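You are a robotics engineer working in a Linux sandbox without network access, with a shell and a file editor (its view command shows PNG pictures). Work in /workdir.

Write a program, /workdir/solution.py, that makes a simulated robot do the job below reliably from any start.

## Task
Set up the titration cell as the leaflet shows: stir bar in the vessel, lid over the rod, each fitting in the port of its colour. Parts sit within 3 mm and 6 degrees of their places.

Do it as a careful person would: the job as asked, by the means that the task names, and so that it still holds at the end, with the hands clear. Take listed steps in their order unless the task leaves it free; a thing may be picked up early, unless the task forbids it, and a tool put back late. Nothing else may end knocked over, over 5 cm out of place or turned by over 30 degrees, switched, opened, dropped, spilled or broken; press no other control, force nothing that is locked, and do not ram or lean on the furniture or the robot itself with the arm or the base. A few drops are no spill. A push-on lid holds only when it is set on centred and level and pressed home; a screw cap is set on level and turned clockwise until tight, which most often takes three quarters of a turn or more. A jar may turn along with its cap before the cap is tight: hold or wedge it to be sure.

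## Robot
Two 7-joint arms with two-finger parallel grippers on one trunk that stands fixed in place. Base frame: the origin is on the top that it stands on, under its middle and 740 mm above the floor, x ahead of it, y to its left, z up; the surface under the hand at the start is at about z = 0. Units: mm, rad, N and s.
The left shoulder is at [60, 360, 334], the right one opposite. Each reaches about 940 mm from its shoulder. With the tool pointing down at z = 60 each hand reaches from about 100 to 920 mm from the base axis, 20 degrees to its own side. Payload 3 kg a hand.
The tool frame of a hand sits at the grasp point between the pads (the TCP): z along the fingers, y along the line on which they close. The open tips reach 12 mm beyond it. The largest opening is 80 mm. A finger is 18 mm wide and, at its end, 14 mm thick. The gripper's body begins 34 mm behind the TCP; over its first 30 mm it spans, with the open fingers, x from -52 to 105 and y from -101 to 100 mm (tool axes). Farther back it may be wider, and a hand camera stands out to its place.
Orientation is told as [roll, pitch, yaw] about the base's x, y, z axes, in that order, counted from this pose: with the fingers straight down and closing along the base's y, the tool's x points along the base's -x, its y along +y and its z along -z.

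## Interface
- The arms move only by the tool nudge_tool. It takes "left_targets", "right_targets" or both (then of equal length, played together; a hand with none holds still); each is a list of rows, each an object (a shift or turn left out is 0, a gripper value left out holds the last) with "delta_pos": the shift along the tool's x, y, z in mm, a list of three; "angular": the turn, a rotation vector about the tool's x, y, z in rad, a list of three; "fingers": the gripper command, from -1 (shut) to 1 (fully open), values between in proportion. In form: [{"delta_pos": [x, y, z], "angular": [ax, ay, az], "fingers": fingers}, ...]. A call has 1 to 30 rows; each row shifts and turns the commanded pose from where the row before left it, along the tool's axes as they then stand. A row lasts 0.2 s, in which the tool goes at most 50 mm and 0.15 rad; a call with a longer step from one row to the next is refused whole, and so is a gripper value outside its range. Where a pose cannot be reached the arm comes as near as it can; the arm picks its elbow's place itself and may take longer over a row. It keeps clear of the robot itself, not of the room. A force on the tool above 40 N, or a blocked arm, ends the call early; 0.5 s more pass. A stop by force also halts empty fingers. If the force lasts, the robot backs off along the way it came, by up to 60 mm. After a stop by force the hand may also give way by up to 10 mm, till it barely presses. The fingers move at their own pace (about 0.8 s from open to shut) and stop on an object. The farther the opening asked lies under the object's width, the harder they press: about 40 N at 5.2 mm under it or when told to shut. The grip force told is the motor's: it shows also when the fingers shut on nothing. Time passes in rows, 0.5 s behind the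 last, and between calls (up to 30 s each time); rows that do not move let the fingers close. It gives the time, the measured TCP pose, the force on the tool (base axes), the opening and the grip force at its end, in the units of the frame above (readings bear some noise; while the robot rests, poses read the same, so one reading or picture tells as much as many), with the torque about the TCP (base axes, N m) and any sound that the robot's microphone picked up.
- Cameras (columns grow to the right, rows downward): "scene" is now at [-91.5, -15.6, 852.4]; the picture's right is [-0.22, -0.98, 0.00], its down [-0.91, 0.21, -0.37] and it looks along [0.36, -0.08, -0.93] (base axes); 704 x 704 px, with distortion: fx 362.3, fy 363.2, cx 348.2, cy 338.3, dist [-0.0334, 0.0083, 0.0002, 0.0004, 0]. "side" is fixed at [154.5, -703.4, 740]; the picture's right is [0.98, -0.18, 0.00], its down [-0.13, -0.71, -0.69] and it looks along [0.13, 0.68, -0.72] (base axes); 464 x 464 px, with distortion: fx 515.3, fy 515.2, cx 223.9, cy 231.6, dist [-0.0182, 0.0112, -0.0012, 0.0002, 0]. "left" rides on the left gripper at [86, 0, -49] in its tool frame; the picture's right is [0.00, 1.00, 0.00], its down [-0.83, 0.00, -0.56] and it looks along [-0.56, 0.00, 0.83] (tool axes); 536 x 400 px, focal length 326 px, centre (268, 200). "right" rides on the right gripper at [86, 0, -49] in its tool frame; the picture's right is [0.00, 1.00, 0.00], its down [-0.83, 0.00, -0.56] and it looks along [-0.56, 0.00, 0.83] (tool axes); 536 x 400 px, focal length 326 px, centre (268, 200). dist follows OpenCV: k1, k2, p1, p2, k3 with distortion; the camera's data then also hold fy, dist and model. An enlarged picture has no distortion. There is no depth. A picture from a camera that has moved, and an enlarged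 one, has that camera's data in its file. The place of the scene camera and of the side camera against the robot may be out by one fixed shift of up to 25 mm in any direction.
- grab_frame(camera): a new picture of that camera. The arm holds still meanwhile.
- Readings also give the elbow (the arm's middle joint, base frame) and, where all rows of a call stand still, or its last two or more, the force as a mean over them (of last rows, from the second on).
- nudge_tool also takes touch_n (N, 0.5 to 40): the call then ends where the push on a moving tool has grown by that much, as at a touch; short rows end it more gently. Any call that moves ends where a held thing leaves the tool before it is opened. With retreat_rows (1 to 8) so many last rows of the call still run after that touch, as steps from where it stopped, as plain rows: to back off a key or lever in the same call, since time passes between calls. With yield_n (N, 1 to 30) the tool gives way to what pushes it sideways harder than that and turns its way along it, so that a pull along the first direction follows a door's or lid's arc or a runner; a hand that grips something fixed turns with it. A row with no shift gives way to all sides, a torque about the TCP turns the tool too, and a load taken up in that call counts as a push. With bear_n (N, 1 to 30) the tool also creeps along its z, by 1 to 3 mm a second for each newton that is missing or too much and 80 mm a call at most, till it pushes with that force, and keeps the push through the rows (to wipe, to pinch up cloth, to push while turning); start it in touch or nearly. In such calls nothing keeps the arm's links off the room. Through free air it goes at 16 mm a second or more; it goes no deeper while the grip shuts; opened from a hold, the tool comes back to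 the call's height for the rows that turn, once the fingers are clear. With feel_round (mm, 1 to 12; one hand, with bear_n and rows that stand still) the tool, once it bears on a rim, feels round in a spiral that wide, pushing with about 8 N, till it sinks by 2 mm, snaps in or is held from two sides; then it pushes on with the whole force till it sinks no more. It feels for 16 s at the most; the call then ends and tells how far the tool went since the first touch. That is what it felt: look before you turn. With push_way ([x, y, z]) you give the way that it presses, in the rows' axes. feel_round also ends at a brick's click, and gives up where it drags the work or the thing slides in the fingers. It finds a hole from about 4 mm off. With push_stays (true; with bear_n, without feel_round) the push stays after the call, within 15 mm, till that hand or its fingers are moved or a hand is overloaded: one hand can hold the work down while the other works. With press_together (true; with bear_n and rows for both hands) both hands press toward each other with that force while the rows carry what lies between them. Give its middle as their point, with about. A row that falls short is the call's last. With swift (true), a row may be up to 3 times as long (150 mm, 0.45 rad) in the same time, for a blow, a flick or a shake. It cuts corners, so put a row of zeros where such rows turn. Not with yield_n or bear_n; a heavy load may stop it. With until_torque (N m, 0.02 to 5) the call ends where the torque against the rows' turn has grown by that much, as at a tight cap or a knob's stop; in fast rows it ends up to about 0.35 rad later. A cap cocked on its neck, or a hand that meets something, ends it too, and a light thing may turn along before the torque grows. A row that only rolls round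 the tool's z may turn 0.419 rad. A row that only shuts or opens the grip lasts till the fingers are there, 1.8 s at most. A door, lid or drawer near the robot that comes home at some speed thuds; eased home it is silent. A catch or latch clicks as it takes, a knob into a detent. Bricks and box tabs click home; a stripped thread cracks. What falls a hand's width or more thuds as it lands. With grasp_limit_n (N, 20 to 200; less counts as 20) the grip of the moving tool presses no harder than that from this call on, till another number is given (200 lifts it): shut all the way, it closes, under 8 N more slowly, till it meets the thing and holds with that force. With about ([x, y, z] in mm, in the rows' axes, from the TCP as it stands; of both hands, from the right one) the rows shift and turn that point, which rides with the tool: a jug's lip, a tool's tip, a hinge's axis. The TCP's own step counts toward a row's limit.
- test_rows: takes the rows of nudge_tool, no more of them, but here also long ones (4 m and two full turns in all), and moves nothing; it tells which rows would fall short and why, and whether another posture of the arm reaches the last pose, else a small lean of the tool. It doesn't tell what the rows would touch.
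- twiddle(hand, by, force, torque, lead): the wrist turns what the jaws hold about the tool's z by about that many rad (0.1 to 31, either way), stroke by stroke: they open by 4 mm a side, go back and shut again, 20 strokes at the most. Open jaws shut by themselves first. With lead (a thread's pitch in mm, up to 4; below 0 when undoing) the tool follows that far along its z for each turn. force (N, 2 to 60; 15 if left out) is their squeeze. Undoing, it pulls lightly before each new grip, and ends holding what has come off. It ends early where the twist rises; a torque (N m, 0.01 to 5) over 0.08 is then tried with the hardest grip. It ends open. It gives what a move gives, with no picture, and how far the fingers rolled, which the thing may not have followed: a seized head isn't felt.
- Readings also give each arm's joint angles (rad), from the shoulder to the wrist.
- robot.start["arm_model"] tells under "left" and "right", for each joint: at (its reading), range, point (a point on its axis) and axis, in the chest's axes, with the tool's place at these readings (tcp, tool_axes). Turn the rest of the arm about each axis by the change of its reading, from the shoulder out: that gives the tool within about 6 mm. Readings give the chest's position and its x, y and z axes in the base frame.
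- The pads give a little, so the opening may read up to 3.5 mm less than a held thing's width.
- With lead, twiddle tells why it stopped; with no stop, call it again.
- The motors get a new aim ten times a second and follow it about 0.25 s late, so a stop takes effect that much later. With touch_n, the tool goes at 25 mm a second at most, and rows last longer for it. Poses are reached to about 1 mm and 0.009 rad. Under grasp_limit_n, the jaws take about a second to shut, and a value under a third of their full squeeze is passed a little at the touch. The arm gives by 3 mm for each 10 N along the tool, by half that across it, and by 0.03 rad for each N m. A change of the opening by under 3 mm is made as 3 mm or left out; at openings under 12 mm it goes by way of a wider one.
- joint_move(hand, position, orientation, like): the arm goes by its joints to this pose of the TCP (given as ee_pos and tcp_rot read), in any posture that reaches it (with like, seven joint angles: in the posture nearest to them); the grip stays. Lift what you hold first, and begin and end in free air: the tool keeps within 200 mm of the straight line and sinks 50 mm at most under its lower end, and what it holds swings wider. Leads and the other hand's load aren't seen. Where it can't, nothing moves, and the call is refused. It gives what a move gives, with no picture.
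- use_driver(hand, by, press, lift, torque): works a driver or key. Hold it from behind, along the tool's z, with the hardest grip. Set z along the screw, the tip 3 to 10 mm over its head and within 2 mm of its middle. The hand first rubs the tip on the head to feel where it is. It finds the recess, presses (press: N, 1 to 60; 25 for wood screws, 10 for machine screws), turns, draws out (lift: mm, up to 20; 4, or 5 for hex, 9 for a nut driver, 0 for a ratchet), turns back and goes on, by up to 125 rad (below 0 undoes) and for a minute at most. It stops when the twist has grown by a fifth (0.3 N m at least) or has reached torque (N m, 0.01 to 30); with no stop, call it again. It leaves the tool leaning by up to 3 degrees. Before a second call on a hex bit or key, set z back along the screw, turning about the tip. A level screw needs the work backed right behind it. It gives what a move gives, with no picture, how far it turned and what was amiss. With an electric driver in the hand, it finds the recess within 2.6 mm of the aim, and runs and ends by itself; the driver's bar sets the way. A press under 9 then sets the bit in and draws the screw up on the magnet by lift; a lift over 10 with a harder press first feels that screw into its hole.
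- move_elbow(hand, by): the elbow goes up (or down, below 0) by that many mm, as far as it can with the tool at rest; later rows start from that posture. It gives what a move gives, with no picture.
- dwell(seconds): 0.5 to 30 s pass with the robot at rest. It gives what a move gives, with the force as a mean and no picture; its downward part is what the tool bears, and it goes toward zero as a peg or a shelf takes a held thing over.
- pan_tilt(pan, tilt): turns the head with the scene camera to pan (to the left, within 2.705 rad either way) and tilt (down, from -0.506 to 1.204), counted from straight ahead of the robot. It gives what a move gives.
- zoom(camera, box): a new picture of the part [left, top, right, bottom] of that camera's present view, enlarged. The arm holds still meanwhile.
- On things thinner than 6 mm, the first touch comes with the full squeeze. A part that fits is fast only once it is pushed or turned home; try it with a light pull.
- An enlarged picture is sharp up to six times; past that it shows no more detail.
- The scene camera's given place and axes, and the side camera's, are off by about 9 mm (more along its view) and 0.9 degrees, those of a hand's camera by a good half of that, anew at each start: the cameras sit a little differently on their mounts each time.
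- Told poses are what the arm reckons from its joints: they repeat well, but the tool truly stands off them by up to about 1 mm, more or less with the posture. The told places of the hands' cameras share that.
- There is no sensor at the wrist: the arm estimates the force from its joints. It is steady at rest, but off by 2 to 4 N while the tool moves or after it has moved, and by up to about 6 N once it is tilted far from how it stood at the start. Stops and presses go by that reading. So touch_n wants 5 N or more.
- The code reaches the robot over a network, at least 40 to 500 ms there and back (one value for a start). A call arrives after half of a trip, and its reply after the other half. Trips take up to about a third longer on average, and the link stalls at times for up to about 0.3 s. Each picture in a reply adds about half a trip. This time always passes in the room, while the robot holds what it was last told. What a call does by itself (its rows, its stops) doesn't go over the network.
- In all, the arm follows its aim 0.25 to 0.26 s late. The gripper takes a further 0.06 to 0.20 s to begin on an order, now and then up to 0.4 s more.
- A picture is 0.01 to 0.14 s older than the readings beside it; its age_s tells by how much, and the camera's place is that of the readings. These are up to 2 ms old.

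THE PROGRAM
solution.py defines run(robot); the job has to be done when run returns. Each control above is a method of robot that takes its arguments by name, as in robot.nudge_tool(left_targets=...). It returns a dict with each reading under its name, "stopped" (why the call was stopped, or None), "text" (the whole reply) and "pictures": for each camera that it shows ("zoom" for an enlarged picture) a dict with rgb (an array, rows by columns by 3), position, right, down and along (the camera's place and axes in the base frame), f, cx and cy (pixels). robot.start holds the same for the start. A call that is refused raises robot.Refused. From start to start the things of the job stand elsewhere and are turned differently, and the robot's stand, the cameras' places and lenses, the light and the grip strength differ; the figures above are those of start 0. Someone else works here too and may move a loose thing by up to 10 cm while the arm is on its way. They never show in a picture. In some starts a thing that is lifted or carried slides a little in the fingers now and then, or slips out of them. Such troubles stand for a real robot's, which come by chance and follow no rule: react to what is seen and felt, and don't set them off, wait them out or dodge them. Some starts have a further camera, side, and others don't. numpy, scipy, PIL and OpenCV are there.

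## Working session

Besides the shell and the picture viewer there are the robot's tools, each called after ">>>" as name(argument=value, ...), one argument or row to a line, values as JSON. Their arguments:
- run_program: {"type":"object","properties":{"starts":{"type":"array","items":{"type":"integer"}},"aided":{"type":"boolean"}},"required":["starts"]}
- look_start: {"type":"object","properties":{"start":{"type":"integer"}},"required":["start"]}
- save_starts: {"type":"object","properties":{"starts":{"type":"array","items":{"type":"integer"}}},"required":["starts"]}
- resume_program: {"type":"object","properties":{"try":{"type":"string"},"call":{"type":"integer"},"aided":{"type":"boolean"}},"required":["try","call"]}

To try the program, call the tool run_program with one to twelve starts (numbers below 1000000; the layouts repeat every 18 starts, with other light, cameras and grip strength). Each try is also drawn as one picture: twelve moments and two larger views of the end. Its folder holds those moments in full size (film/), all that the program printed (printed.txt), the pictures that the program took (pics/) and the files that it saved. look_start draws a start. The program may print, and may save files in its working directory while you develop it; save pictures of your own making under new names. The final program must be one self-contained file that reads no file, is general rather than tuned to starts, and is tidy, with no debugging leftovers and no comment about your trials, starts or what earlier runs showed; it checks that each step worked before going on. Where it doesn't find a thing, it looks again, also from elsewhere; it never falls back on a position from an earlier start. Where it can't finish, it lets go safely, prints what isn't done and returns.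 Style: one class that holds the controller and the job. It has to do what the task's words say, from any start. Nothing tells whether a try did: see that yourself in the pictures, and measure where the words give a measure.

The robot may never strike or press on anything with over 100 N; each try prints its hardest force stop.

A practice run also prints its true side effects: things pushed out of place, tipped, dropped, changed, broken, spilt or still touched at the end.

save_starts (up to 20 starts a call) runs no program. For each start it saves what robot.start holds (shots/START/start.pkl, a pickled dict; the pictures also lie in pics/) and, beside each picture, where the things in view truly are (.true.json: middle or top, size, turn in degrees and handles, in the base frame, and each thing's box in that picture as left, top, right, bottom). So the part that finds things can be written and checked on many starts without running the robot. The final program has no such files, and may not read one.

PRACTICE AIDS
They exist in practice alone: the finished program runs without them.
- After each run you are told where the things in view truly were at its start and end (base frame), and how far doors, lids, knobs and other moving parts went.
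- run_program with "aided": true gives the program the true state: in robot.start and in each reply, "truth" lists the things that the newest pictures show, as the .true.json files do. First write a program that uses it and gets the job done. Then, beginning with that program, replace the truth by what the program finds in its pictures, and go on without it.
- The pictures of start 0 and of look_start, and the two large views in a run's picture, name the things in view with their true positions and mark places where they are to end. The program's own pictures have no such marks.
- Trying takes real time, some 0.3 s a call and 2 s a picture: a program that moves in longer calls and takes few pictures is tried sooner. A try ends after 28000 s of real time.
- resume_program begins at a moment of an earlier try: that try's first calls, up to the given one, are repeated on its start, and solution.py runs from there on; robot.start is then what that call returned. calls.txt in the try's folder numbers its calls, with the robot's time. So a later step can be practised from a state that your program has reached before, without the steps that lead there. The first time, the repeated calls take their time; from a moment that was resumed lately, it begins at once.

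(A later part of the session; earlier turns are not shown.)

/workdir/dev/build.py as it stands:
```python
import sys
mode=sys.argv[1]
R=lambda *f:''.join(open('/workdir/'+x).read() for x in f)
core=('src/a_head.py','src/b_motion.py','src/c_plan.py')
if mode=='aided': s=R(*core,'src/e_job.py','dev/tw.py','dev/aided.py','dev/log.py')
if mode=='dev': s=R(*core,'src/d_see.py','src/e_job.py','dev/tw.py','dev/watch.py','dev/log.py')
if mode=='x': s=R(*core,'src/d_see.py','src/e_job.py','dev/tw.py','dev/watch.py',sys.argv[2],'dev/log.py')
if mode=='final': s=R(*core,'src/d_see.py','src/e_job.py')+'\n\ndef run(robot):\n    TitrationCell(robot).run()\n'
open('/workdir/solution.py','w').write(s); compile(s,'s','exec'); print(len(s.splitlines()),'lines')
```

```bash
cd /workdir; cat src/c_plan.py src/d_see.py
```

```text
    # ---------------------------------------------------------------- choosing grasps

    @staticmethod
    def turned(pose, count=24):
        return [Pose(pose.p, pose.R @ rz(2 * np.pi * i / count)) for i in range(count)]

    def grasps(self, name, tilt):
        """Tool poses in the part's frame, leaning by `tilt` about the line on which the fingers close."""
        R, extra = ry(tilt) @ DOWN, 9 * abs(np.sin(tilt)) + 4 * np.cos(tilt)
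        return [chain(pose, Pose(-8 * R[:, 2], R)) for tips in PARTS[name].tips
                for pose in self.turned(upright(0, 0, tips + extra), 4 if name == "stir bar" else 24)]

    @staticmethod
    def by_its_ends(name, grasp):
        return name == "stir bar" and abs(grasp.R[0, 1]) > 0.7

    def opening(self, name, grasp, slack=0):
        """The width of the part between the fingers, plus some slack."""
        return min(80, (29 if self.by_its_ends(name, grasp) else PARTS[name].width) + slack)

    def goals(self, name, grasp):
        """The poses in which the part may be let go. The fingers cannot follow the stir bar down into the vessel."""
        if name == "stir bar":
            return self.turned(raised(self.seat(name), 81 if self.by_its_ends(name, grasp) else 68), 2)
        return self.turned(self.seat(name), 1 if name == "lid" else 24)

    def ways_down(self, hand, name, grasp, goals, known):
        """Approaches that set the part, held by this grasp, at one of the goals; the best first."""
        tips = self.tip_balls(self.opening(name, grasp, 8))
        skip = {name, "lid", "holder"} | ({"vessel"} if name == "stir bar" else set())
        ways = []
        for goal in goals:
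            pose = chain(goal, grasp)
            key = (hand, *np.round(np.r_[pose.p, 50 * pose.R[:, 0]] + 0.123))
            if key not in known:
                known[key] = self.approach(hand, pose, tips, skip, PARTS[name].depth + 25)
            ways.append(known[key])
        return sorted(filter(None, ways), key=lambda way: way.cost)

    def way_to_take(self, hand, name, pose, grasp):
        tips = self.tip_balls(self.opening(name, grasp, PARTS[name].slack))
        skip = {name, "holder"} if name in FITTINGS else {name}
        way = self.approach(hand, chain(pose, grasp), tips, skip, max(60, PARTS[name].depth + 25))
        shaky = (7 * self.by_its_ends(name, grasp) + 1.5 * (name == "lid") * grasp.R[0, 1] ** 2
                 + 0.45 * (grasp.p[2] - PARTS[name].tips[0] - 12))
        return way and way._replace(cost=way.cost + shaky)

    def direct_plan(self, name, pose, tilts):
        """The cheapest plan that both takes the part from the pose and seats it, or None."""
        plans, known = [], {}
        for tilt in tilts:
            if plans and min(plan.cost for plan in plans) < 7 + 12 * abs(tilt):
                break
            for hand, grasp in itertools.product(HANDS, self.grasps(name, tilt)):
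                take = self.way_to_take(hand, name, pose, grasp)
                down = take and self.ways_down(hand, name, grasp, self.goals(name, grasp), known)
                if down:
                    effort = 0.15 * np.abs(take.above - self.joints(hand)).sum()
                    plans.append(Plan(take.cost + down[0].cost + effort + 12 * abs(tilt), take, grasp))
        return min(plans, key=lambda plan: plan.cost, default=None)

    def free_spots(self, height):
        """Empty places on the table, the handiest first."""
        spots = np.array([(x, y, 5.0, 0) for x in range(160, 500, 40) for y in range(-160, 660, 40)])[:, None]
        others = [Solid(other, (0, 0), 20, 50) for other in self.at.values()]
        room = np.minimum.reduce([self.gap_to_solids(spots, self.solids() + others), self.gap_to_walls(spots) - 30,
                                  self.gap_to_solids(spots, TRUNK) - 110])
        merit = np.minimum(room, 90) - 0.1 * np.linalg.norm(spots[:, 0, :3] - self.at["stand"].p, axis=1)
        chosen = []
        for i in np.argsort(-merit):
            spot = upright(*spots[i, 0, :2], height)
            if room[i] > 45 and all(apart(spot, other) > 70 for other in chosen) and self.is_bare(spot):
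                chosen.append(spot)
        return chosen[:8]

    def relay_plan(self, name, pose):
        """A plan that only brings the part to a free spot from which it can go on to its seat, or None."""
        takes = []
        for tilt in TILTS:
            if takes and min(take.cost for take in takes) < 3 + 4 * abs(tilt):
                break
            skews = (0, 0.3, -0.3) if name == "stir bar" and not tilt else (0,)
            for hand, grasp, skew in itertools.product(HANDS, self.grasps(name, tilt), skews):
                if not (skew and self.by_its_ends(name, grasp)):
                    way = self.way_to_take(hand, name, chain(pose, upright(0, 0, 0, skew)), grasp)
                    takes += [Plan(way.cost + 4 * abs(tilt) + 4 * abs(skew), way, grasp)] if way else []
        plans = []
        for take in sorted(takes, key=lambda take: take.cost)[:3]:
            for spot in self.free_spots(pose.p[2]):
                for down in self.ways_down(take.way.hand, name, take.grasp, self.turned(spot), {})[:12:3]:
                    rest = chain(down.pose, inverse(take.grasp))
                    onward = self.direct_plan(name, rest, TILTS[:1])
                    if onward and onward.cost < 13:
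                        plans.append(take._replace(cost=take.cost + 8 + onward.cost, spot=rest))
                        if onward.cost < 8 or len(plans) > 8:
                            return min(plans, key=lambda plan: plan.cost)
        return min(plans, key=lambda plan: plan.cost, default=None)

    def plan(self, name):
        pose = self.whereabouts(name)
        plans = [self.direct_plan(name, pose, TILTS[:{"stir bar": 1, "lid": 3}.get(name, 5)])]
        if name not in FITTINGS and (plans[0] is None or plans[0].cost > 13):
            plans.append(self.relay_plan(name, pose))
        if not any(plans) and name != "stir bar":
            plans.append(self.direct_plan(name, pose, TILTS))
        if not any(plans):
            raise Setback(f"no arm can take the {name}")
        return min(filter(None, plans), key=lambda plan: plan.cost)

    def viewpoints(self, hands, point, distance, tilts=(0.0,)):
        """Approaches from which a hand's camera looks at the point, the best first."""
        ways = []
        for hand, tilt, yaw in itertools.product(hands, tilts, np.arange(12) * np.pi / 6):
            R = rz(yaw) @ ry(tilt) @ DOWN
            lens = point - distance * R @ SIGHT
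            ray = np.c_[np.linspace(point + 0.15 * (lens - point), lens, 12), np.full(12, 25)][None]
            if self.gap_to_solids(ray, TRUNK + self.solids(SHAPES))[0] < 0:
                continue
            way = self.approach(hand, Pose(lens - R @ LENS, R), self.tip_balls(80))
            if way and way.cost < 5 and self.gap_to_balls(
                    ray, np.concatenate(self.arm_balls(hand, way.q)[0][:3], 1))[0] > 0:
                ways.append(way)
        return sorted(ways, key=lambda way: way.cost + 0.3 * np.abs(way.q - self.joints(way.hand)).sum())

    # ---------------------------------------------------------------- seeing

    def look(self, hand, box=None):
        """A picture by the hand's camera, whose place is reckoned from the tool's so that eye and hand agree."""
        reply = self.robot.zoom(camera=hand, box=box) if box else self.robot.grab_frame(camera=hand)
        picture = reply["pictures"]["zoom" if box else hand]
        axes = np.array([picture["right"], picture["down"], picture["along"]]).T
        tool = self.measured(hand)
        lens = Pose(tool.p - self.offset[hand] + tool.R @ LENS, Rotation.from_matrix(axes).as_matrix())
        return View(hand, np.float32(picture["rgb"]) + 10, lens, picture["f"],
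                    np.array([picture["cx"], picture["cy"]]) - 0.5, tool, self.reading[hand + "_opening"])

    def eye(self, view):
        return nudged(Pose(view.lens.p + self.offset[view.hand], view.lens.R), self.mount[view.hand])

    def pixels(self, view, points):
        eye = self.eye(view)
        local = (points - eye.p) @ eye.R
        return local[..., :2] / np.maximum(local[..., 2:], 5) * view.f + view.centre

    def shows(self, view, point):
        column, row = self.pixels(view, point) - view.centre
        return abs(column) < 230 and -170 < row < 90

    def members(self, name):
        """The things by whose looks this one is found, with their poses in its frame."""
        if name == "holder":
            return {name: upright(0, 0), **{other: upright(PARTS[other].slot, 0, 98) for other in FITTINGS
                                            if self.in_holder(other)}}
        if name == "stand" and "lid" in self.done:
            return {other: PARTS[other].seat for other in self.done[2:]}
        if name == "stand" and "vessel" in self.done:
            return {name: upright(0, 0), "vessel": PARTS["vessel"].seat}
        return {name: upright(0, 0)}

    def in_holder(self, name):
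        return (name in FITTINGS and name not in self.done and name not in self.loose
                and not any(load and load.name == name for load in self.load.values()))

    def surroundings(self, view, skip):
        """Models and poses of what may hide a thing or lie behind it."""
        fingers = [piece for side in (-1, 1) for piece in
                   drum("unknown", -14, 13, 0, (0, side * (view.opening / 2 + 8)), (10, 8))
                   + drum("unknown", -50, -14, 5, (0, side * (view.opening / 2 + 20)), (10, 16))]
        things = [(fingers, view.tool)]
        poses = {name: self.whereabouts(name) for name in MODELS}
        load = self.load[view.hand]
        if load:
            poses[load.name] = chain(view.tool, load.pose)
        if poses["vessel"] and list(skip) != ["vessel"]:
            things.append((GLASS, poses["vessel"]))
        return things + [(MODELS[name], pose) for name, pose in poses.items() if pose and name not in skip]

    def render(self, view, things):
        """Paints the slices from the bottom up, at twice the picture's size. Returns the picture of their numbers
        and for each number: the thing, the colour and the rings."""
        pieces = [(-1, 0, np.zeros((2, len(ROUND), 3)), 0)]
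        for owner, (model, pose) in enumerate(things):
            pieces += [(owner, piece.colour, pose.p + piece.rings @ pose.R.T, piece.bore) for piece in model]
        owners, colours, rings, bores = map(np.array, zip(*pieces))
        order = np.r_[0, 1 + np.argsort(rings[1:, ..., 2].mean(2).max(1).round(2), kind="stable")]
        image, eye = np.zeros(2 * np.array(view.rgb.shape[:2]), np.uint16), self.eye(view)
        order = order[(order == 0) | ((rings[order] - eye.p) @ eye.R[:, 2] > 5).all((1, 2))]
        for number, flat in enumerate(np.float32(32 * self.pixels(view, rings[order[1:]]) + 8), 1):
            shapes = [cv2.convexHull(flat.reshape(-1, 2))]
            if bores[order[number]]:
                hole = flat + np.float32(1 - bores[order[number]]) * (flat.mean(1, keepdims=True) - flat)
                area, through = cv2.intersectConvexConvex(*map(cv2.convexHull, hole))
                shapes += [through] if area > 0 else []
            cv2.fillPoly(image, [np.int32(np.round(shape)) for shape in shapes], number, shift=4)
        return image, owners[order], colours[order], rings[order]

    def outline(self, view, subject, others):
        """Points on the subject's visible colour borders: pixel, outward normal, depth, colour inside and outside."""
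        image, owners, colours, rings = self.render(view, subject + others)
        shown = np.uint8(np.where((owners < len(subject)) & (colours != UNKNOWN), colours, 0))
        painted, found = shown[image], [np.zeros((0, 6))]
        for colour in np.unique(shown[shown > 0]):
            for contour in cv2.findContours(np.uint8(painted == colour), cv2.RETR_LIST, cv2.CHAIN_APPROX_NONE)[0]:
                line = contour[:, 0].astype(float)
                at, way = (gaussian_filter1d(line, 2, 0, order, mode="wrap")[::5] for order in (0, 1))
                found.append(np.c_[at, way[:, ::-1] * [-1, 1] / (np.hypot(*way.T)[:, None] + 1e-9), line[::5]])
        found = np.concatenate(found)
        found = found[((found[:, :2] > 8) & (found[:, :2] < np.array(image.shape[::-1]) - 9)).all(1)]
        inner, outer = (image[tuple(np.int32(np.round(points.T[::-1])))]
                        for points in (found[:, 4:], found[:, :2] + 2.5 * found[:, 2:4]))
        keep = (inner > outer) & (colours[inner] != colours[outer]) & (colours[outer] != UNKNOWN)
        at, normal, inner, outer = found[keep, :2] / 2 - 0.25, found[keep, 2:4], inner[keep], outer[keep]
        eye = self.eye(view)
        depths = (rings - eye.p) @ eye.R[:, 2]
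        slope = np.c_[(at - view.centre) / view.f, np.ones(len(at))] @ eye.R[2]
        depth = np.clip((rings[..., 2].mean((1, 2))[inner] - eye.p[2]) / np.minimum(slope, -1e-3),
                        depths.min((1, 2))[inner], depths.max((1, 2))[inner])
        return at, normal, np.maximum(depth, 5), colours[inner], colours[outer]

    @staticmethod
    def edges(view, at, normal, contrast, reach):
        """How far along each normal the picture has an edge of that contrast; not a number where it has none."""
        steps = np.arange(-reach - 3, reach + 3.1, 0.5)
        grid = np.float32(at[:, None] + steps[:, None] * normal[:, None])
        profile = cv2.remap(view.rgb, grid, None, cv2.INTER_LINEAR, borderMode=cv2.BORDER_REPLICATE)
        contrast = contrast / (contrast ** 2).sum(1, keepdims=True)
        tones = profile / profile.mean(1, keepdims=True) @ TONE
        slope = gaussian_filter1d((tones * contrast[:, None]).sum(-1), 2, 1, 1)
        peaks = np.where((slope >= np.roll(slope, 1, 1)) & (slope > np.roll(slope, -1, 1)), slope, 0)
        best = np.argmax((peaks * np.exp(-0.5 * (steps / reach) ** 2))[:, 5:-5], 1) + 5
        before, top, after = (slope[np.arange(len(best)), best + k] for k in (-1, 0, 1))
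        offset = steps[best] + 0.25 * (before - after) / np.minimum(before - 2 * top + after, -1e-6)
        return np.where(peaks[np.arange(len(best)), best] > 0.035, offset, np.nan)

    def fit(self, views, members, pose, slack, reaches=(8, 5, 3, 3), pivot=None, mount_slack=(0,) * 6):
        """Moves the model until its outline lies on the edges in the views. The slacks tell how far the pose may
        stray, along and about the pivot's axes, and how far the camera may on its mount. Tells the share of the
        outline that is then seen, all colours counting alike."""
        hand, pivot = views[0].hand, pivot or upright(*pose.p)
        held, mount = chain(inverse(pivot), pose), self.mount[hand]
        spread, change = np.r_[slack, mount_slack], np.zeros(12)
        others = [self.surroundings(view, members) for view in views]
        for reach in reaches:
            frame = nudged(pivot, change[:6])
            subject = [(MODELS[name], chain(chain(frame, held), place)) for name, place in members.items()]
            rows = [np.zeros((0, 15))]
            for view, things in zip(views, others):
                at, normal, depth, inner, outer = self.outline(view, subject, things)
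                if len(at):
                    eye, ray = self.eye(view), (at - view.centre) / view.f
                    points = eye.p + np.c_[ray * depth[:, None], depth] @ eye.R.T
                    pull = np.c_[normal, -(normal * ray).sum(1)] @ eye.R.T * (view.f / depth[:, None])
                    rows.append(np.c_[pull @ pivot.R, np.cross(points - frame.p, pull) @ pivot.R,
                                      -pull @ eye.R, -np.cross(points - eye.p, pull) @ eye.R,
                                      self.edges(view, at, normal, TONES[outer] - TONES[inner], reach), inner,
                                      np.maximum(1.2, 0.7 * view.f / depth)])
            rows = np.concatenate(rows)
            seen = np.isfinite(rows[:, 12])
            J, offsets, step = rows[seen, :12], rows[seen, 12], np.zeros(12)
            for scale in reach * np.array([2, 1, 0.5, 0.3, 0.25, 0.25]):
                weights = min(0.5, 25 * len(views) / max(len(J), 1)) / (1 + ((offsets - J @ step) / scale) ** 2)
                A = (J * spread).T * weights
                step = spread * np.linalg.solve(A @ (J * spread) + np.eye(12), A @ (offsets + J @ change)) - change
            change = change + step
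            self.mount[hand] = mount + change[6:]
        hits = np.abs(rows[:, 12] - rows[:, :12] @ step) < rows[:, 14]
        counts = np.bincount(rows[:, 13].astype(int), minlength=UNKNOWN)
        shares = np.bincount(rows[:, 13].astype(int), hits, UNKNOWN) / np.maximum(counts, 1)
        weights = np.minimum(counts, 30)
        return Match(shares @ weights / max(weights.sum(), 18), chain(nudged(pivot, change[:6]), held))

    @staticmethod
    def likeness(view):
        """For each colour, a picture of how well the pixels match it."""
        tones = np.log(cv2.GaussianBlur(view.rgb, (0, 0), 0.7)) @ np.float32(TONE)
        coarse = cv2.blur(tones, (9, 9))[::4, ::4].reshape(-1, 3)
        tones -= np.median(coarse[np.abs(coarse[:, 0] - np.percentile(coarse[:, 0], 92)) < 0.1], 0)
        plain = np.linalg.norm(TONES[:, None, :2] - TONES[:3, :2], axis=2).min(1)
        return [np.clip(1 - np.linalg.norm((tones - tone) * [1, 1, 0.5], axis=2) / max(width, 0.3), 0, 1)
                for tone, width in zip(TONES[:UNKNOWN], plain)]

    def from_above(self, view, image, z, corner, cell, size, outside=0.0):
        """The image as it falls on a grid of `size` cells on the level z: rows run along x, columns along y."""
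        eye = self.eye(view)
        camera = np.array([[view.f, 0, view.centre[0]], [0, view.f, view.centre[1]], [0, 0, 1]])
        grid = np.array([[0, cell, 0], [cell, 0, 0], [*corner, z] - eye.p]).T
        return cv2.warpPerspective(np.float32(image), camera @ eye.R.T @ grid, size[::-1],
                                   flags=cv2.INTER_LINEAR | cv2.WARP_INVERSE_MAP, borderValue=outside)

    def candidates(self, name, view, rest):
        """The most likely places of a thing that lies like `rest`, anywhere on the table in the view."""
        cell, yaws = {"leaflet": (6, 180), "vessel": (2, 1), "stir bar": (2, 24)}.get(name, (3, 72))
        members = self.members(name)
        leaflets = [([piece._replace(colour=UNKNOWN) for piece in MODELS["leaflet"]], pose)
                    for pose in self.leaflets if name != "leaflet"]
        image, _, colours, _ = self.render(view, self.surroundings(view, members) + leaflets)
        hidden = colours[image[::2, ::2]] == UNKNOWN
        likeness = [np.where(hidden, 0.2, image) for image in self.likeness(view)]
        loops = []
        for member, place in members.items():
            for piece in PROBES[member]:
                ring = piece.rings[0][np.r_[:len(ROUND), 0]]
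                run = np.r_[0, np.cumsum(np.linalg.norm(np.diff(ring, axis=0), axis=1))]
                ring = np.array([np.interp(np.linspace(0, run[-1], 17)[1:], run, axis) for axis in ring.T]).T
                loops.append((piece.colour, rest.p[2] * UP + (place.p + ring @ place.R.T) @ rest.R.T))
        border = int(max(np.hypot(*ring.T[:2]).max() for _, ring in loops) / cell) + 2
        corner = np.array([-20, -820.0])
        size = tuple(np.int32((self.walls + 150 * (name == "leaflet") - corner) / cell))
        maps = [self.from_above(view, likeness[colour], ring[:, 2].mean(), corner - border * cell, cell,
                                (size[0] + 2 * border, size[1] + 2 * border), 0.2) for colour, ring in loops]
        best, best_yaw = np.zeros(size, np.float32), np.zeros(size)
        for yaw in np.arange(yaws) * 2 * np.pi / yaws:
            score = np.ones(size, np.float32)
            for grid, (_, ring) in zip(maps, loops):
                cells = np.int32(np.round(ring @ rz(yaw)[:2].T / cell)) + border
                score *= 0.03 + sum(grid[i:i + size[0], j:j + size[1]] for i, j in cells) / len(cells)
            best_yaw[score > best] = yaw
            best = np.maximum(best, score)
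        found = []
        for _ in range(4):
            i, j = np.unravel_index(np.argmax(best), size)
            place = upright(*(corner + cell * np.array([i, j])), rest.p[2], best_yaw[i, j])
            found.append(Match(best[i, j] ** (1 / len(loops)), Pose(place.p, place.R @ rest.R)))
            cv2.circle(best, (int(j), int(i)), border // 2, 0, -1)
        return found

    def matches(self, name, views):
        """The places on the table where these views show the thing, the surest first."""
        rest, found = resting(name), []
        for view in views:
            for likelihood, guess in self.candidates(name, view, rest):
                support, pose = self.fit([view], self.members(name), guess, (10, 10, 3, 0.01, 0.01, 0.2), (10, 6, 3, 3))
                if support > PROOF[name]:
                    found.append(Match(support + 0.3 * likelihood, upright(*pose.p[:2], rest.p[2], yaw_of(pose))))
        return [match.pose for match in sorted(found, key=lambda match: -match.support)]

    def note(self, name, pose, height=None):
        """Records a thing's place. Of the turns that look alike, it keeps the one nearest to the last."""
        last = self.at.get(name, pose)
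        count = 360 if name == "vessel" or name in FITTINGS else 1 + (name == "stir bar")
        alike = self.turned(upright(*pose.p[:2], height or resting(name).p[2], yaw_of(pose)), count)
        self.at[name] = min(alike, key=lambda pose: np.linalg.norm(pose.R - last.R))

    def stands_at(self, name, pose, view):
        return self.fit([view], {name: upright(0, 0)}, pose, (1.5, 1.5, 0.3, 0.01, 0.01, 0), (5, 3, 3)).support > 0.42

    def sight(self, name, view):
        """Finds a thing in the view, at its last place or elsewhere. Tells whether it did."""
        if name in FITTINGS and name not in self.loose:
            return self.sight("holder", view) and self.stands_at(name, self.slot(name), view)
        if name in self.at:
            slacks = [(1, 1, 0.3, 0.002, 0.002, 0.015)] * (name == "stand") + [(3, 3, 0.5, 0.002, 0.002, 0.05)]
            fits = [self.fit([view], self.members(name), self.at[name], slack, (12, 8, 5, 3, 3)) for slack in slacks]
            match = max(fits, key=lambda match: match.support - 0.03 * apart(match.pose, self.at[name]))
            if match.support > 0.48:
                self.note(name, match.pose, self.at[name].p[2])
                return True
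        for pose in self.matches(name, [view])[:1] if name in PROOF else []:
            self.note(name, self.fit([view], self.members(name), pose, (3, 3, 0.5, 0.002, 0.002, 0.05)).pose)
            return True
        return False

    def drift(self, name, view):
        """How far the lid has taken a fitting's port from where it belongs above the stand's foot."""
        support, foot = self.fit([view], {"stand": upright(0, 0)}, self.at["stand"], (2, 2, 0.3, 0.002, 0.002, 0.03))
        return (self.seat(name).p - chain(foot, PARTS[name].seat).p)[:2] * (support > 0.7)

    def table_map(self, view, corner, cell, size, outside=0.0):
        return self.from_above(view, self.likeness(view)[0], 0, corner, cell, size, outside) > 0.35

    def map_room(self, views):
        """Finds the walls where the table ends, and the leaflets that stand on it."""
        table = np.any([self.table_map(view, (0, -1200), 4, (300, 600)) for view in views], 0)
        points = 4.0 * np.argwhere(cv2.morphologyEx(np.uint8(table), cv2.MORPH_OPEN, np.ones((7, 7)))) - [0, 1200]
        if len(points):
            self.walls = points.max(0) - [10, 0]
        leaflets = []
        for pose in self.matches("leaflet", views):
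            beneath = (np.abs((points - pose.p[:2]) @ pose.R[:2, :2]) < [80, 170]).all(1)
            if beneath.sum() < 300 and all(apart(pose, other) > 200 for other in leaflets):
                leaflets.append(pose)
        self.leaflets = leaflets or self.leaflets

    def is_bare(self, spot):
        """Whether a view from above showed nothing but table around the spot."""
        return any(self.table_map(view, spot.p[:2] - 56, 4, (29, 29)).mean() > 0.97 for view in self.overviews)

    def check_load(self, hand, view):
        """Looks whether a held fitting has slid down between the fingers, and whether it or the lid has swung."""
        name, held, firm = self.load[hand]
        if name in ("vessel", "stir bar"):
            return

        def best_fit(depths, tilts, sway):
            found = []
            for sunk, tilt in itertools.product(depths, tilts):
                pivot = chain(view.tool, Pose(0 * UP, ry(tilt)))
                support, pose = self.fit([view], {name: upright(0, 0)}, chain(pivot, chain(held, upright(0, 0, -sunk))),
                                         (0.6, 0.6, 2.5, 0.004, sway, 0.02), (10, 6, 3, 3), pivot)
                found.append(Match(support - 0.003 * sunk - 0.1 * abs(tilt), chain(inverse(view.tool), pose)))
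            return max(found, key=lambda match: match.support)

        level = best_fit((0, 4, 8, 12) if name in FITTINGS else (0,), (0,), 0.004)
        sunk = -chain(inverse(held), level.pose).p[2]
        if level.support > 0.5 and sunk > 4:
            pose = chain(held, upright(0, 0, -sunk))
            self.load[hand] = Load(name, pose, firm and inverse(pose).p[2] < PARTS[name].top - 6)
        off_its_grip = abs(view.opening - PARTS[name].width) > 3.5
        least = max(level.support + (0.05 if off_its_grip else 0.22), 0.6)
        if least < 0.95:
            swung = best_fit((0, 7), (0, 0.12, -0.12, 0.26, -0.26, 0.45, -0.45), 0.06)
            if swung.support > least:
                steady = np.linalg.norm(turn_of(swung.pose.R @ held.R.T)) < 0.07
                self.load[hand] = Load(name, swung.pose, steady and self.load[hand].firm)
        if off_its_grip:
            self.load[hand] = self.load[hand]._replace(firm=False)

    def bar_on_floor(self, view):
        """The stir bar's pose in the frame of its seat, from a view down into the vessel, or None."""
        seat, cell = self.seat("stir bar"), 0.4
        grid = np.moveaxis(np.mgrid[-80:81, -80:81], 0, -1) * cell
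        tones = np.log(cv2.GaussianBlur(view.rgb, (0, 0), 1)) @ np.float32(TONE)
        shown, *shades = (self.from_above(view, image, seat.p[2], seat.p[:2] + grid[0, 0], cell, grid.shape[:2])
                          for image in (np.ones(tones.shape[:2]), -tones[..., 0], 0.5 * tones[..., 2]))
        floor = np.float32((shown > 0.999) & (np.linalg.norm(grid, axis=2) < 30))
        share = cv2.GaussianBlur(floor, (0, 0), 8) + 1e-6
        image = sum(floor * np.clip((shade - cv2.GaussianBlur(shade * floor, (0, 0), 8) / share) / 0.02, -1, 1)
                    for shade in shades)
        found = []
        for yaw in np.arange(120) * np.pi / 120:
            along, across = np.moveaxis(grid[32:-32, 32:-32] @ rz(yaw)[:2, :2], 2, 0)
            outside = np.hypot(np.maximum(np.abs(along) - 10.7, 0), across) - 3.8
            score = 1
            for side in (across > 0, across < 0):
                shape = -outside * np.exp(-0.5 * (outside / 1.5) ** 2) * side
                shape /= np.where(shape > 0, shape[shape > 0].sum(), -shape[shape < 0].sum())
                score = score * np.maximum(cv2.filter2D(image, -1, shape, borderType=cv2.BORDER_CONSTANT), 0)
            best = np.unravel_index(np.argmax(score), score.shape)
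            found.append(Match(np.sqrt(score[best]), upright(*(seat.p[:2] + grid[best]), seat.p[2], yaw)))
        support, pose = max(found, key=lambda match: match.support)
        return chain(inverse(seat), pose) if support > 0.75 else None
```

```bash
cd /workdir; cat src/e_job.py
```

```text
    # ---------------------------------------------------------------- finding things

    def look_at(self, point, distance, tilts=(0.0, 0.25)):
        """A view of the point by an empty hand, or None if none gets there."""
        for way in self.viewpoints([hand for hand in HANDS if not self.load[hand]], point, distance, tilts)[:3]:
            with contextlib.suppress(Setback):
                self.reach(way.hand, way.q)
                return self.look(way.hand)
        return None

    def sweep(self, near):
        """Yields views of the table from above, beginning near a point; then once more from other places."""
        for start, distance, tilts in ((170, 480, (0.5, 0.25)), (60, 340, (0.25, 0.0))):
            points = [np.array([x, y, 0.0]) for x in np.arange(start, self.walls[0] - 200, 250)
                      for y in np.arange(start - 350, self.walls[1] - 40, 300)]
            for point in sorted(points, key=lambda point: np.linalg.norm(point - near)):
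                view = self.look_at(point, distance, tilts)
                if view:
                    yield view

    def search(self, name):
        """Looks for a thing where it was last, then all over the table."""
        last = self.whereabouts(name)
        near = last.p if last else np.array([250.0, 100, 0])
        views = itertools.chain([self.look_at(near, 330)], self.sweep(near))
        if not any(view and self.sight(name, view) for view in views):
            raise Setback(f"the {name} is nowhere to be seen")

    def take_stock(self, names):
        for name in names:
            for pose in self.matches(name, self.overviews)[:1]:
                self.note(name, pose)

    def survey(self):
        """Maps the room, finds the things of the job and calibrates the hands' cameras on one of them."""
        self.park()
        room = [self.look(hand) for hand in HANDS]
        self.map_room(room)
        self.overviews = list(itertools.islice(self.sweep(np.array([200.0, 0, 0])), 8))
        self.take_stock(THINGS)
        for name in THINGS:
            if name not in self.at:
                self.search(name)
        anchor = next((name for name in ("stand", "holder", "lid") * 2 if self.calibrate(name)), None)
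        if not anchor:
            raise Setback("the cameras cannot be calibrated")
        self.map_room(room)
        self.take_stock(name for name in THINGS if name != anchor)

    def all_round(self, hand, name):
        """Up to five postures from which the camera sees the thing, as unlike each other as can be."""
        centre = raised(self.at[name], SHAPES[name][0].top - 12).p
        near, far = self.viewpoints([hand], centre, 220), self.viewpoints([hand], centre, 300, (0.3,))
        ways = []
        for pool in (near, far, near, far, near):
            if pool:
                best = np.argmax([min((np.linalg.norm(way.pose.R - other.pose.R) for other in ways), default=0)
                                  - 0.15 * way.cost for way in pool])
                ways.append(pool.pop(best))
        return sorted((way.q for way in ways), key=lambda q: q[6])

    def calibrate(self, name):
        """Finds how the cameras sit on their mounts and how the arms differ, from views all round a thing."""
        postures = {hand: self.all_round(hand, name) for hand in HANDS}
        if min(map(len, postures.values())) < 4:
            return False
        places = []
        for hand in HANDS:
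            views, mount = [], self.mount[hand]
            for q in postures[hand]:
                with contextlib.suppress(Setback):
                    self.reach(hand, q)
                    views.append(self.look(hand))
            if len(views) < 3:
                return False
            support, pose = self.fit(views, self.members(name), self.at[name], (10, 10, 0.3, 0.001, 0.001, 0.1),
                                     (24, 16, 10, 6, 3, 2), mount_slack=(6, 6, 8, 0.01, 0.01, 0.01))
            if support < 0.85:
                self.mount[hand] = mount
                self.search(name)
                return False
            self.note(name, pose)
            places.append(self.at[name])
        if apart(*places) < 6:
            self.at[name] = places[0]
            self.offset["right"] = places[0].p - places[1].p
            self.aim["right"] = Pose(self.aim["right"].p + self.offset["right"], self.aim["right"].R)
        return True

    # ---------------------------------------------------------------- handling

    def come_above(self, way):
        try:
            self.reach(way.hand, way.above)
        except Setback:
            self.refused.append((way.hand, way.pose))
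            raise

    def close_in(self, way, hover, target):
        """Comes down to `hover` above a working pose, which `target` finds anew in a view before and after.
        Returns that pose, or None if it is no longer about where it was planned."""
        self.come_above(way)
        pose = way.pose
        for last in (False, True):
            view = self.look(way.hand)
            if last or self.shows(view, way.pose.p):
                pose = target(view)
            if pose is None or apart(pose, way.pose) > 7 or np.linalg.norm(pose.R - way.pose.R) > 0.25:
                self.withdraw(way)
                return None
            if not self.slide(way.hand, raised(pose, hover), 5 if last else 25):
                self.give_up(way, f"the {way.hand} hand cannot come down")
            self.check_grip(way.hand)
        return pose

    def withdraw(self, way):
        """Lifts the tool straight up to the height from which the approach began."""
        height = self.tool_at(way.hand, way.above).p[2] - self.aim[way.hand].p[2]
        if height > 3:
            self.slide(way.hand, raised(self.aim[way.hand], height), 15)
        self.check_grip(way.hand)

    def give_up(self, way, reason):
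        self.refused.append((way.hand, way.pose))
        self.withdraw(way)
        raise Setback(reason)

    def take(self, name):
        """Grips the part and lifts it. Returns the hand, and the free spot to bring it to if there is need."""
        _, way, grasp, spot = self.plan(name)
        hand, wide = way.hand, self.opening(name, grasp, PARTS[name].slack)
        relative = chain(inverse(self.whereabouts(name)), way.pose)
        self.set_fingers(hand, wide)
        seen = []

        def target(view):
            seen.append(self.sight(name, view))
            return chain(self.whereabouts(name), relative) if seen[-1] else None

        pose = self.close_in(way, 60, target)
        if pose is None:
            if not seen[-1]:
                self.refused.append((hand, way.pose))
                self.search(name)
            raise Setback(f"the {name} is not where it was")
        if not self.slide(hand, pose, 5, touch_n=TOUCH):
            self.give_up(way, f"the fingers cannot come down beside the {name}")
        if abs(self.set_fingers(hand, 0) - self.opening(name, grasp)) > 3.5:
            self.set_fingers(hand, wide)
            self.withdraw(way)
            raise Setback(f"the grip on the {name} failed")
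        self.load[hand] = Load(name, inverse(grasp))
        self.withdraw(way)
        self.check_load(hand, self.look(hand))
        return hand, spot

    def lower(self, hand, pose, allowance, seek):
        """Lowers the tool by touch. Tells whether it met something within the allowance of the pose. With `seek`
        it feels round for the opening where the part meets a rim."""
        for _ in range(4):
            before = self.aim[hand].p
            if self.slide(hand, Pose(np.r_[before[:2], pose.p[2] - 10], pose.R), 4, touch_n=TOUCH):
                return False
            self.check_grip(hand)
            if self.measured(hand).p[2] - pose.p[2] < allowance:
                return True
            if seek:
                self.reading = self.robot.nudge_tool(**{hand + "_targets": [{}] * 3}, bear_n=10, feel_round=3,
                                                     push_way=(pose.R.T @ -UP).tolist())
                self.aim[hand] = Pose(self.measured(hand).p, pose.R)
            elif before[2] - self.measured(hand).p[2] < 0.7:
                break
        return False

    def put(self, hand, goals, base=None):
        """Sets the held part down at the handiest of the goals and lets go. Goals on a `base` follow that thing
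        if it is seen to stand a little differently. A fitting in its port draws the lid back to the middle of its
        play. Returns a view from just above the part."""
        name, part = self.load[hand].name, PARTS[self.load[hand].name]
        grasp = inverse(self.load[hand].pose)
        ways = self.ways_down(hand, name, grasp, goals, {})
        if not ways:
            raise Setback(f"the {hand} arm cannot set the {name} down")
        way, views, seen = ways[0], [], []
        relative = chain(inverse(self.at.get(base, upright(0, 0))), chain(way.pose, inverse(grasp)))

        def goal():
            return chain(self.at.get(base, upright(0, 0)), relative)

        def target(view):
            self.check_load(hand, view)
            views.append(view)
            seen.append(base is None or self.sight(base, view) or base in self.vouched)
            return chain(goal(), inverse(self.load[hand].pose)) if seen[-1] else None

        pose = self.close_in(way, part.depth + 12, target)
        self.vouched.clear()
        if pose is None:
            if not seen[-1]:
                self.search(base)
                self.vouched.add(base)
            raise Setback(f"the place for the {name} is not where it was")
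        dropped = name == "stir bar" and base
        if dropped:
            down = self.slide(hand, pose, 4, touch_n=TOUCH)
        else:
            allowance = 20 if not base else 5 if name == "lid" else 8.5
            down = self.lower(hand, pose, allowance, base and self.load[hand].firm)
        if not down:
            self.give_up(way, f"the {name} does not go down into its place")
        if base == "stand" and name in FITTINGS:
            centred = pose.p[:2] - self.drift(name, views[-1])
            self.slide(hand, Pose(np.r_[centred, self.aim[hand].p[2]], pose.R), 1, touch_n=TOUCH)
        self.set_fingers(hand, self.opening(name, grasp, 6 if dropped else 9))
        self.slide(hand, raised(self.aim[hand], 60), 10)
        view = self.look(hand)
        if self.set_fingers(hand, 0) > 3:
            self.give_up(way, f"the {name} came up again with the open fingers")
        self.load[hand] = None
        self.loose.discard(name)
        self.at[name] = goal()
        self.withdraw(way)
        return view

    def holding(self):
        return next((hand for hand in HANDS if self.load[hand]), None)

    def set_aside(self, hand, on_table=False):
        """Puts the held part back into the holder or on the table, so that it can be taken afresh."""
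        name = self.load[hand].name
        if name in FITTINGS and not on_table:
            self.put(hand, self.turned(self.slot(name)), "holder")
        else:
            spots = self.free_spots(PARTS[name].depth if name in FITTINGS else resting(name).p[2])[:3]
            self.put(hand, [pose for spot in spots for pose in self.turned(spot, 12)])

    # ---------------------------------------------------------------- the stir bar

    def peer(self):
        """Looks straight down into the vessel. Returns the stir bar's pose in the frame of its seat, or None."""
        floor, ways = self.seat("stir bar").p, []
        hands = [self.holding()] if self.holding() else HANDS
        for hand, tilt, yaw in itertools.product(hands, (0.3, 0.45), np.arange(12) * np.pi / 6):
            R = rz(yaw) @ ry(tilt) @ DOWN
            tips = self.tip_balls(self.reading[hand + "_opening"], self.load[hand])
            ways.append(self.approach(hand, Pose(floor + 300 * UP - R @ LENS, R), tips))
        ways = sorted(filter(None, ways), key=lambda way: way.cost + np.abs(way.q - self.joints(way.hand)).sum())
        for way in ways[:9:4]:
            with contextlib.suppress(Setback):
                self.reach(way.hand, way.q)
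                view = self.look(way.hand)
                self.sight("stand", view)
                middle = np.clip(self.pixels(view, self.seat("stir bar").p), 48, [487, 351]).round()
                bar = self.bar_on_floor(self.look(way.hand, np.r_[middle - 48, middle + 48].tolist()))
                if bar:
                    return bar
        return None

    @staticmethod
    def bar_error(bar):
        """The stir bar's shift along and across itself, and its turn as a way at its radius of gyration."""
        return np.r_[bar.p[:2] @ bar.R[:2, :2], GYRATION * ((yaw_of(bar) + np.pi / 2) % np.pi - np.pi / 2)]

    def bar_misfit(self, bar):
        error = self.bar_error(bar)
        return max(np.hypot(*error[:2]) / SHIFT, abs(error[2]) / GYRATION / TURN)

    def best_push(self, bar):
        """The push that brings the stir bar nearest to its seat, or None. A push's effect tells how far the place
        of touch moves with each part of the bar's error. Slanting pushes on its ends are short, as the tip slips."""
        pushes = []
        for k in range(16):
            local, slanting = rz(k * np.pi / 8)[:2, 0], k % 4 > 0
            for along in range(-10, 11, 5) if k % 8 == 4 else [-10.5 * np.sign(local[0])]:
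                effect, way = np.r_[local, local[1] * along / GYRATION], bar.R[:2, :2] @ local
                need, touch = -self.bar_error(bar) @ effect, bar.p[:2] + along * bar.R[:2, 0] - 6.9 * way
                if need > 0 and np.linalg.norm(touch) < 31.8:
                    length, start = min(need, 4 if slanting else 10), touch - 4 * way
                    gain = (need ** 2 - (need - length) ** 2) / (effect @ effect) / (1 + slanting)
                    pushes.append(Push(gain, start * min(1, 31 / np.linalg.norm(start)), touch + length * way,
                                       way, length, effect))
        return max(pushes, key=lambda push: push.gain, default=None)

    def stroke(self, hand, start, end):
        """Lowers the held probe into the vessel and moves its tip over the floor between two points. It leans so
        that its plug keeps off the glass. Tells whether the tip came down beside the stir bar, not on it."""
        seat, grasp = self.seat("stir bar"), inverse(self.load[hand].pose)
        ways = self.ways_down(hand, POKER, grasp, self.turned(raised(seat, PARTS[POKER].depth - 3)), {})
        if not ways:
            raise Setback("the probe cannot reach into the vessel")
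        way = ways[0]

        def tool(point, height):
            offset = seat.R @ [*point, 0]
            leaning = turn(np.cross(offset, UP) / 200) @ way.pose.R @ grasp.R.T
            tip = Pose(seat.p + offset + (height - 5) * UP, leaning)
            return chain(chain(tip, upright(0, 0, PARTS[POKER].depth)), grasp)

        self.come_above(way)
        entry = 0.7 * start
        if not (self.slide(hand, tool(entry, 100)) and self.slide(hand, tool(entry, 25), 15, touch_n=TOUCH)):
            self.give_up(way, "the probe does not go into the vessel")
        self.slide(hand, tool(start, 14), 5, touch_n=TOUCH)
        self.slide(hand, tool(start, -3), 2, touch_n=6)
        height = max(self.measured(hand).p[2] - tool(start, 0).p[2], -2) + 2
        back = start
        if height < 9.5:
            back = end + 2 * (start - end) / np.linalg.norm(start - end)
            self.slide(hand, tool(start, height), 2)
            self.slide(hand, tool(end, height), 1.5, touch_n=TOUCH)
            self.slide(hand, tool(back, height), 2)
        self.slide(hand, tool(back, 20), 5)
        self.slide(hand, tool(0.7 * back, 100), 15)
        self.withdraw(way)
        return height < 9.5

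    def centre_bar(self):
        """If the stir bar has landed askew, pushes it into place with the tip of the probe."""
        bias, bar = np.zeros(2), self.bar
        for _ in range(16):
            if not bar or self.bar_misfit(bar) < (0.6 if self.holding() else 0.75):
                break
            try:
                hand, push = self.holding() or self.take(POKER)[0], self.best_push(bar)
                if not push:
                    break
                pushed = self.stroke(hand, push.start - bias, push.end - bias)
                before, bar = bar, self.peer()
                if bar:
                    moved = self.bar_error(chain(inverse(before), bar)) @ push.effect
                    bias = np.clip(bias + push.way * (0.5 * (moved - push.length) if pushed else 2), -3, 3)
            except Setback as setback:
                print(f"stir bar: {setback}")
        if not bar:
            self.doubts["stir bar"] = "was put in the vessel, but is not seen there"
        elif self.bar_misfit(bar) > 1:
            self.doubts["stir bar"] = "lies in the vessel, but not in its place"

    # ---------------------------------------------------------------- the job

    def misfit(self, name, view):
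        """How far a part that was let go is seen from its seat, in units of what is allowed, or None if unseen."""
        slack = (1, 1, 4, 0.02, 0.02, 0) if name in FITTINGS else (3, 3, 3, 0.03, 0.03, 0.05 * (name == "lid"))
        support, pose = self.fit([view], {name: upright(0, 0)}, self.seat(name), slack, (12, 8, 5, 3, 3))
        if support < 0.45:
            return None
        error = chain(inverse(self.seat(name)), pose)
        self.at[name] = pose
        return max(np.linalg.norm(error.p * [1, 1, 0.7]) / SHIFT, np.linalg.norm(turn_of(error.R)) / TURN)

    def confirm(self, name, view):
        """Checks a part in its seat, if need be from elsewhere, and takes it off the list if it is amiss."""
        if name == "stir bar":
            self.bar = self.peer()
            misfit = 0 if self.bar else None
        else:
            if name != "lid":
                self.sight("stand", view)
            misfit = self.misfit(name, view)
            for distance, tilt in ((190, 0.0), (240, 0.4)):
                if misfit is None or misfit > 1:
                    view = self.look_at(raised(self.seat(name), PARTS[name].top / 2).p, distance, (tilt, 0.25))
                    misfit = view and self.misfit(name, view)
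        if misfit is not None and misfit <= 1:
            return
        self.done.remove(name)
        if misfit is None:
            try:
                self.search(name)
            except Setback:
                self.doubts[name] = "was put in its place, but is not seen there"
                self.done.append(name)
                return
        elif name in FITTINGS:
            self.loose.add(name)
        raise Setback(f"the {name} does not sit in its place")

    def install(self, name, afresh):
        """One attempt to bring a part to its seat."""
        hand = self.holding()
        if hand and (afresh or self.load[hand].name != name):
            self.set_aside(hand)
        if not self.holding():
            hand, spot = self.take(name)
            if spot:
                self.put(hand, [spot])
                return
            if name in FITTINGS and not self.load[hand].firm:
                self.set_aside(hand)
                raise Setback(f"the {name} slid in the fingers")
        view = self.put(hand, self.goals(name, inverse(self.load[hand].pose)), "stand")
        self.done.append(name)
        self.confirm(name, view)

    def park(self):
        for hand in HANDS:
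            self.travel(hand, PARKED)

    def assemble(self):
        self.survey()
        for name in PARTS:
            for attempt in range(16):
                if attempt % 4 == 0:
                    self.refused.clear()
                try:
                    self.install(name, attempt % 2 == 0)
                except Setback as setback:
                    print(f"{name}: {setback}")
                if name in self.done:
                    break
            else:
                raise Setback(f"giving up on the {name}")
            if name == "stir bar":
                self.centre_bar()

    def run(self):
        try:
            self.assemble()
        except (Setback, self.robot.Refused) as failure:
            print(failure)
        for on_table in (False, False, True, True):
            with contextlib.suppress(Setback, self.robot.Refused):
                if self.holding():
                    self.refused.clear()
                    self.set_aside(self.holding(), on_table)
        with contextlib.suppress(Setback, self.robot.Refused):
            self.park()
        self.doubts.update({name: "is not in place" for name in PARTS if name not in self.done})
        print("\n".join(f"The {name} {doubt}." for name, doubt in self.doubts.items()) or "The cell is set up.")
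```

```bash
cd /workdir; cp -r src src_bak3; cat dev/tw.py dev/watch.py dev/log.py dev/L.py dev/S.py; python3 dev/build.py final
```

```text
# truth helpers
TN={'cell stand':'stand','titration vessel':'vessel','long stir bar':'stir bar','cell lid':'lid','electrode sleeve':'sleeve','port stopper':'stopper','glass electrode':'electrode','fitting holder':'holder'}
def tname(t): return TN.get(t['name'],t['name'])
def tpose(t):
    n=tname(t); yaw=np.radians(t['yaw']); c=np.array(t['centre'],float); f=t['foot_top_z'][0]
    if n=='stand': c=c+rz(yaw)@[0,-12.5,0]
    if n=='lid': c=c+rz(yaw)@[0,-15,0]
    if n=='leaflet': yaw+=np.pi/2
    if n=='stir bar': f=f+5
    if n in FITTINGS: f=f+PARTS[n].depth
    return upright(c[0],c[1],f,yaw)
KEEP={0:(418,-525),1:(418,-225),2:(418,-525),3:(418,-425),4:(418,-125),5:(418,-525),6:(418,-425),7:(368,-475),8:(418,-425),9:(418,-125),10:(418,-425),11:(418,-425),12:(418,-325),13:(418,-475),14:(418,-325),15:(418,-225),16:(368,-475),17:(418,-425)}
LEAF={0:(580,-74,-87),1:(613,223,-88),2:(599,-128,-91),3:(618,78,-92),4:(619,394,-91),5:(622,-50,-90),6:(582,-35,-95),7:(565,-38,-92),8:(593,116,-84),9:(622,350,-90),10:(620,94,-90),11:(606,3,-86),12:(615,149,-90),13:(603,83,-89),14:(622,150,-90),15:(622,250,-90),16:(518,-104,-96),17:(596,51,-88)}
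def room_of(s):
    k=KEEP[s%18]; l=LEAF[s%18]
    return np.array([k[0]+312.,k[1]+1075.]),[upright(l[0],l[1],0,np.radians(l[2]+90)),upright(k[0]+204,k[1]-165)]

class DEV(TitrationCell):
    def tr(s, name):
        T = [t for t in (s.robot.truth or []) if tname(t) == name]
        return T[0] if T else None
    def calibrate(s, name):
        r = super().calibrate(name)
        if name != 'stand' or not r or np.abs(s.offset['right']).max() > 1.5: print('calib', name, r, s.offset['right'][:2])
        return r
    def check_load(s, hand, view):
        old = s.load[hand]; super().check_load(hand, view)
        if s.load[hand] is not old:
            d = chain(s.load[hand].pose, inverse(old.pose)); print('slid', old.name, s.load[hand].firm, d.p.round(1), np.degrees(turn_of(d.R)).round(), 'call', len(s.robot.log))
    def misfit(s, name, view):
        r = super().misfit(name, view)
        if r is None or r > .8: print('misfit', name, r and round(r, 2), 'call', len(s.robot.log))
        return r
    def search(s, name):
        print('search', name, 'call', len(s.robot.log)); return super().search(name)
    def peer(s):
        b = super().peer(); t, st = s.tr('stir bar'), s.tr('stand')
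        e = t and st and s.bar_error(chain(inverse(tpose(st)), tpose(t)))
        f = lambda e: None if e is None else '%.1f %.0f' % (np.hypot(*e[:2]), np.degrees(e[2] / GYRATION))
        print('bar', f(b and s.bar_error(b)), 'true', f(e)); return b
    def lower(s, hand, pose, allowance, seek):
        n = len(s.robot.log); r = super().lower(hand, pose, allowance, seek); n = len(s.robot.log) - n
        if n > 1: print('lower', s.load[hand].name, n, r, 'call', len(s.robot.log))
        return r

import pickle, time, traceback, copy
np.set_printoptions(precision=2, suppress=True, linewidth=200)
class Tap:
    """dev: logs every call"""
    def __init__(s, robot):
        s.r = robot; s.start = robot.start; s.Refused = robot.Refused; s.log = []; s.cell = None; s.truth = robot.start.get('truth'); s.t = 0
    def __getattr__(s, n):
        f = getattr(s.r, n)
        def g(**k):
            import sys
            fr = sys._getframe(1); st = []
            while fr and len(st) < 8: st.append(fr.f_code.co_name); fr = fr.f_back
            e = dict(call=n, args=k, stack=st, cpu=time.process_time()); s.log.append(e)
            try: r = f(**k)
            except s.Refused as x: e['refused'] = str(x); raise
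            e['reply'] = {a: b for a, b in r.items() if a != 'pictures'}
            s.t = r.get('t', s.t); e['t'] = s.t
            if r.get('truth') is not None: s.truth = r['truth']
            if r.get('pictures'):
                p = dict(next(iter(r['pictures'].values()))); p['png'] = cv2.imencode('.png', p.pop('rgb'))[1]; e['pic'] = p
                c = s.cell
                e['state'] = plain({a: b for a, b in vars(c).items() if a in ('aim','load','mount','walls','leaflets','at','offset','vouched','refused','loose','done','current','origin')})
                e['state']['reading'] = {a: b for a, b in c.reading.items() if a not in ('pictures', 'arm_model')}
            return r
        return g
def plain(x):
    if isinstance(x, tuple) and hasattr(x, '_fields'): return ('NT', type(x).__name__, [plain(v) for v in x])
    if isinstance(x, dict): return {k: plain(v) for k, v in x.items()}
    if isinstance(x, (list, tuple)): return [plain(v) for v in x]
    return copy.deepcopy(x)
def run(robot):
    tap = Tap(robot); cell = tap.cell = DEV(tap)
    try: cell.run()
    except Exception: traceback.print_exc(); print(traceback.format_exc()[-1500:])
    pickle.dump(tap.log, open('log.pkl', 'wb'))
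    print('t', tap.t, 'calls', len(tap.log), 'pics', sum('pic' in e for e in tap.log), 'cpu %.0f' % time.process_time())
import sys,time,pickle,glob,os; sys.path.insert(0,'/workdir/dev')
_f=['src/a_head.py','src/b_motion.py','src/c_plan.py']+(['src/d_see.py'] if os.path.exists('/workdir/src/d_see.py') else [])+['src/e_job.py','dev/tw.py']
exec(compile(''.join(open('/workdir/'+f).read() for f in _f),'sol','exec'))
from mont import mont
np.set_printoptions(precision=2,suppress=True,linewidth=200)
def unplain(x):
    if isinstance(x,tuple) and len(x)==3 and isinstance(x[0],str) and x[0]=='NT': return globals()[x[1]](*[unplain(v) for v in x[2]])
    if isinstance(x,dict): return {k:unplain(v) for k,v in x.items()}
    if isinstance(x,list): return [unplain(v) for v in x]
    return x
def log(r): return pickle.load(open('/workdir/runs/%s/log.pkl'%r,'rb'))
def rgb(e): return cv2.imdecode(e['pic']['png'],1)
class Rb: pass
def cell(e):
    st=unplain(e['state']); r=Rb(); r.start=st['reading']; c=TitrationCell(r); vars(c).update(st); return c
def sheet(L,idx,out='a',cols=3,w=536,h=400):
    ims=[]
    for i in idx:
        im=rgb(L[i])[...,::-1].copy(); cv2.putText(im,'%d %s'%(i,'<'.join(L[i]['stack'][1:4])),(5,18),0,.5,(0,255,255),1); ims.append(im)
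    mont(ims,cols,'/workdir/v/%s.png'%out,w,h)
def pics(L): return [i for i,e in enumerate(L) if 'pic' in e]
from L import *
RUNS=['017_start%d'%r for r in (21,22,23,26,27,28,31,32,34,35)]
MT=pickle.load(open('/workdir/dev/mounts.pkl','rb'))
def truth(e): return {tname(t):t for t in e['reply']['truth']}
class Pic:
    def __init__(s,e): s.e=e
    def grab_frame(s,camera): return {'pictures':{camera:dict(s.e['pic'],rgb=rgb(s.e))}}
def cv(e,r=None):
    """cell and view at a logged picture"""
    c=cell(e); c.robot=Pic(e)
    if r: c.mount={h:MT[r,h].copy() for h in HANDS}
    return c,c.look(e['args']['camera'])
def err(p,t,sym=1):
    q=tpose(t); a=(yaw_of(p)-yaw_of(q)+np.pi/sym)%(2*np.pi/sym)-np.pi/sym
    return np.r_[p.p-q.p,np.degrees(a)]
SYM={'vessel':1000,'stir bar':2,'leaflet':2}
def draw(c,v,members,pose,size=480,full=False,txt=''):
    sub=[(MODELS[n],chain(pose,p)) for n,p in members.items()]
    at,n,d,ci,co=c.outline(v,sub,c.surroundings(v,members))
    s=c.edges(v,at,n,TONES[co]-TONES[ci],3) if len(at) else []
    lo,hi=(at.min(0)-15,at.max(0)+15) if len(at) and not full else (np.zeros(2),np.array([536,400])); k=size/max(hi-lo)
    o=cv2.warpAffine(np.uint8(v.rgb[...,::-1]-10),np.array([[k,0,-k*lo[0]],[0,k,-k*lo[1]]]),(size,size),flags=cv2.INTER_CUBIC)
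    for p,a in zip(at,s): cv2.circle(o,tuple(np.int32(np.round((p-lo)*k))),1,(0,255,0) if abs(a)<1.2 else (0,0,255),-1)
    cv2.putText(o,txt,(3,14),0,.45,(0,255,255),1); return o
1459 lines
```

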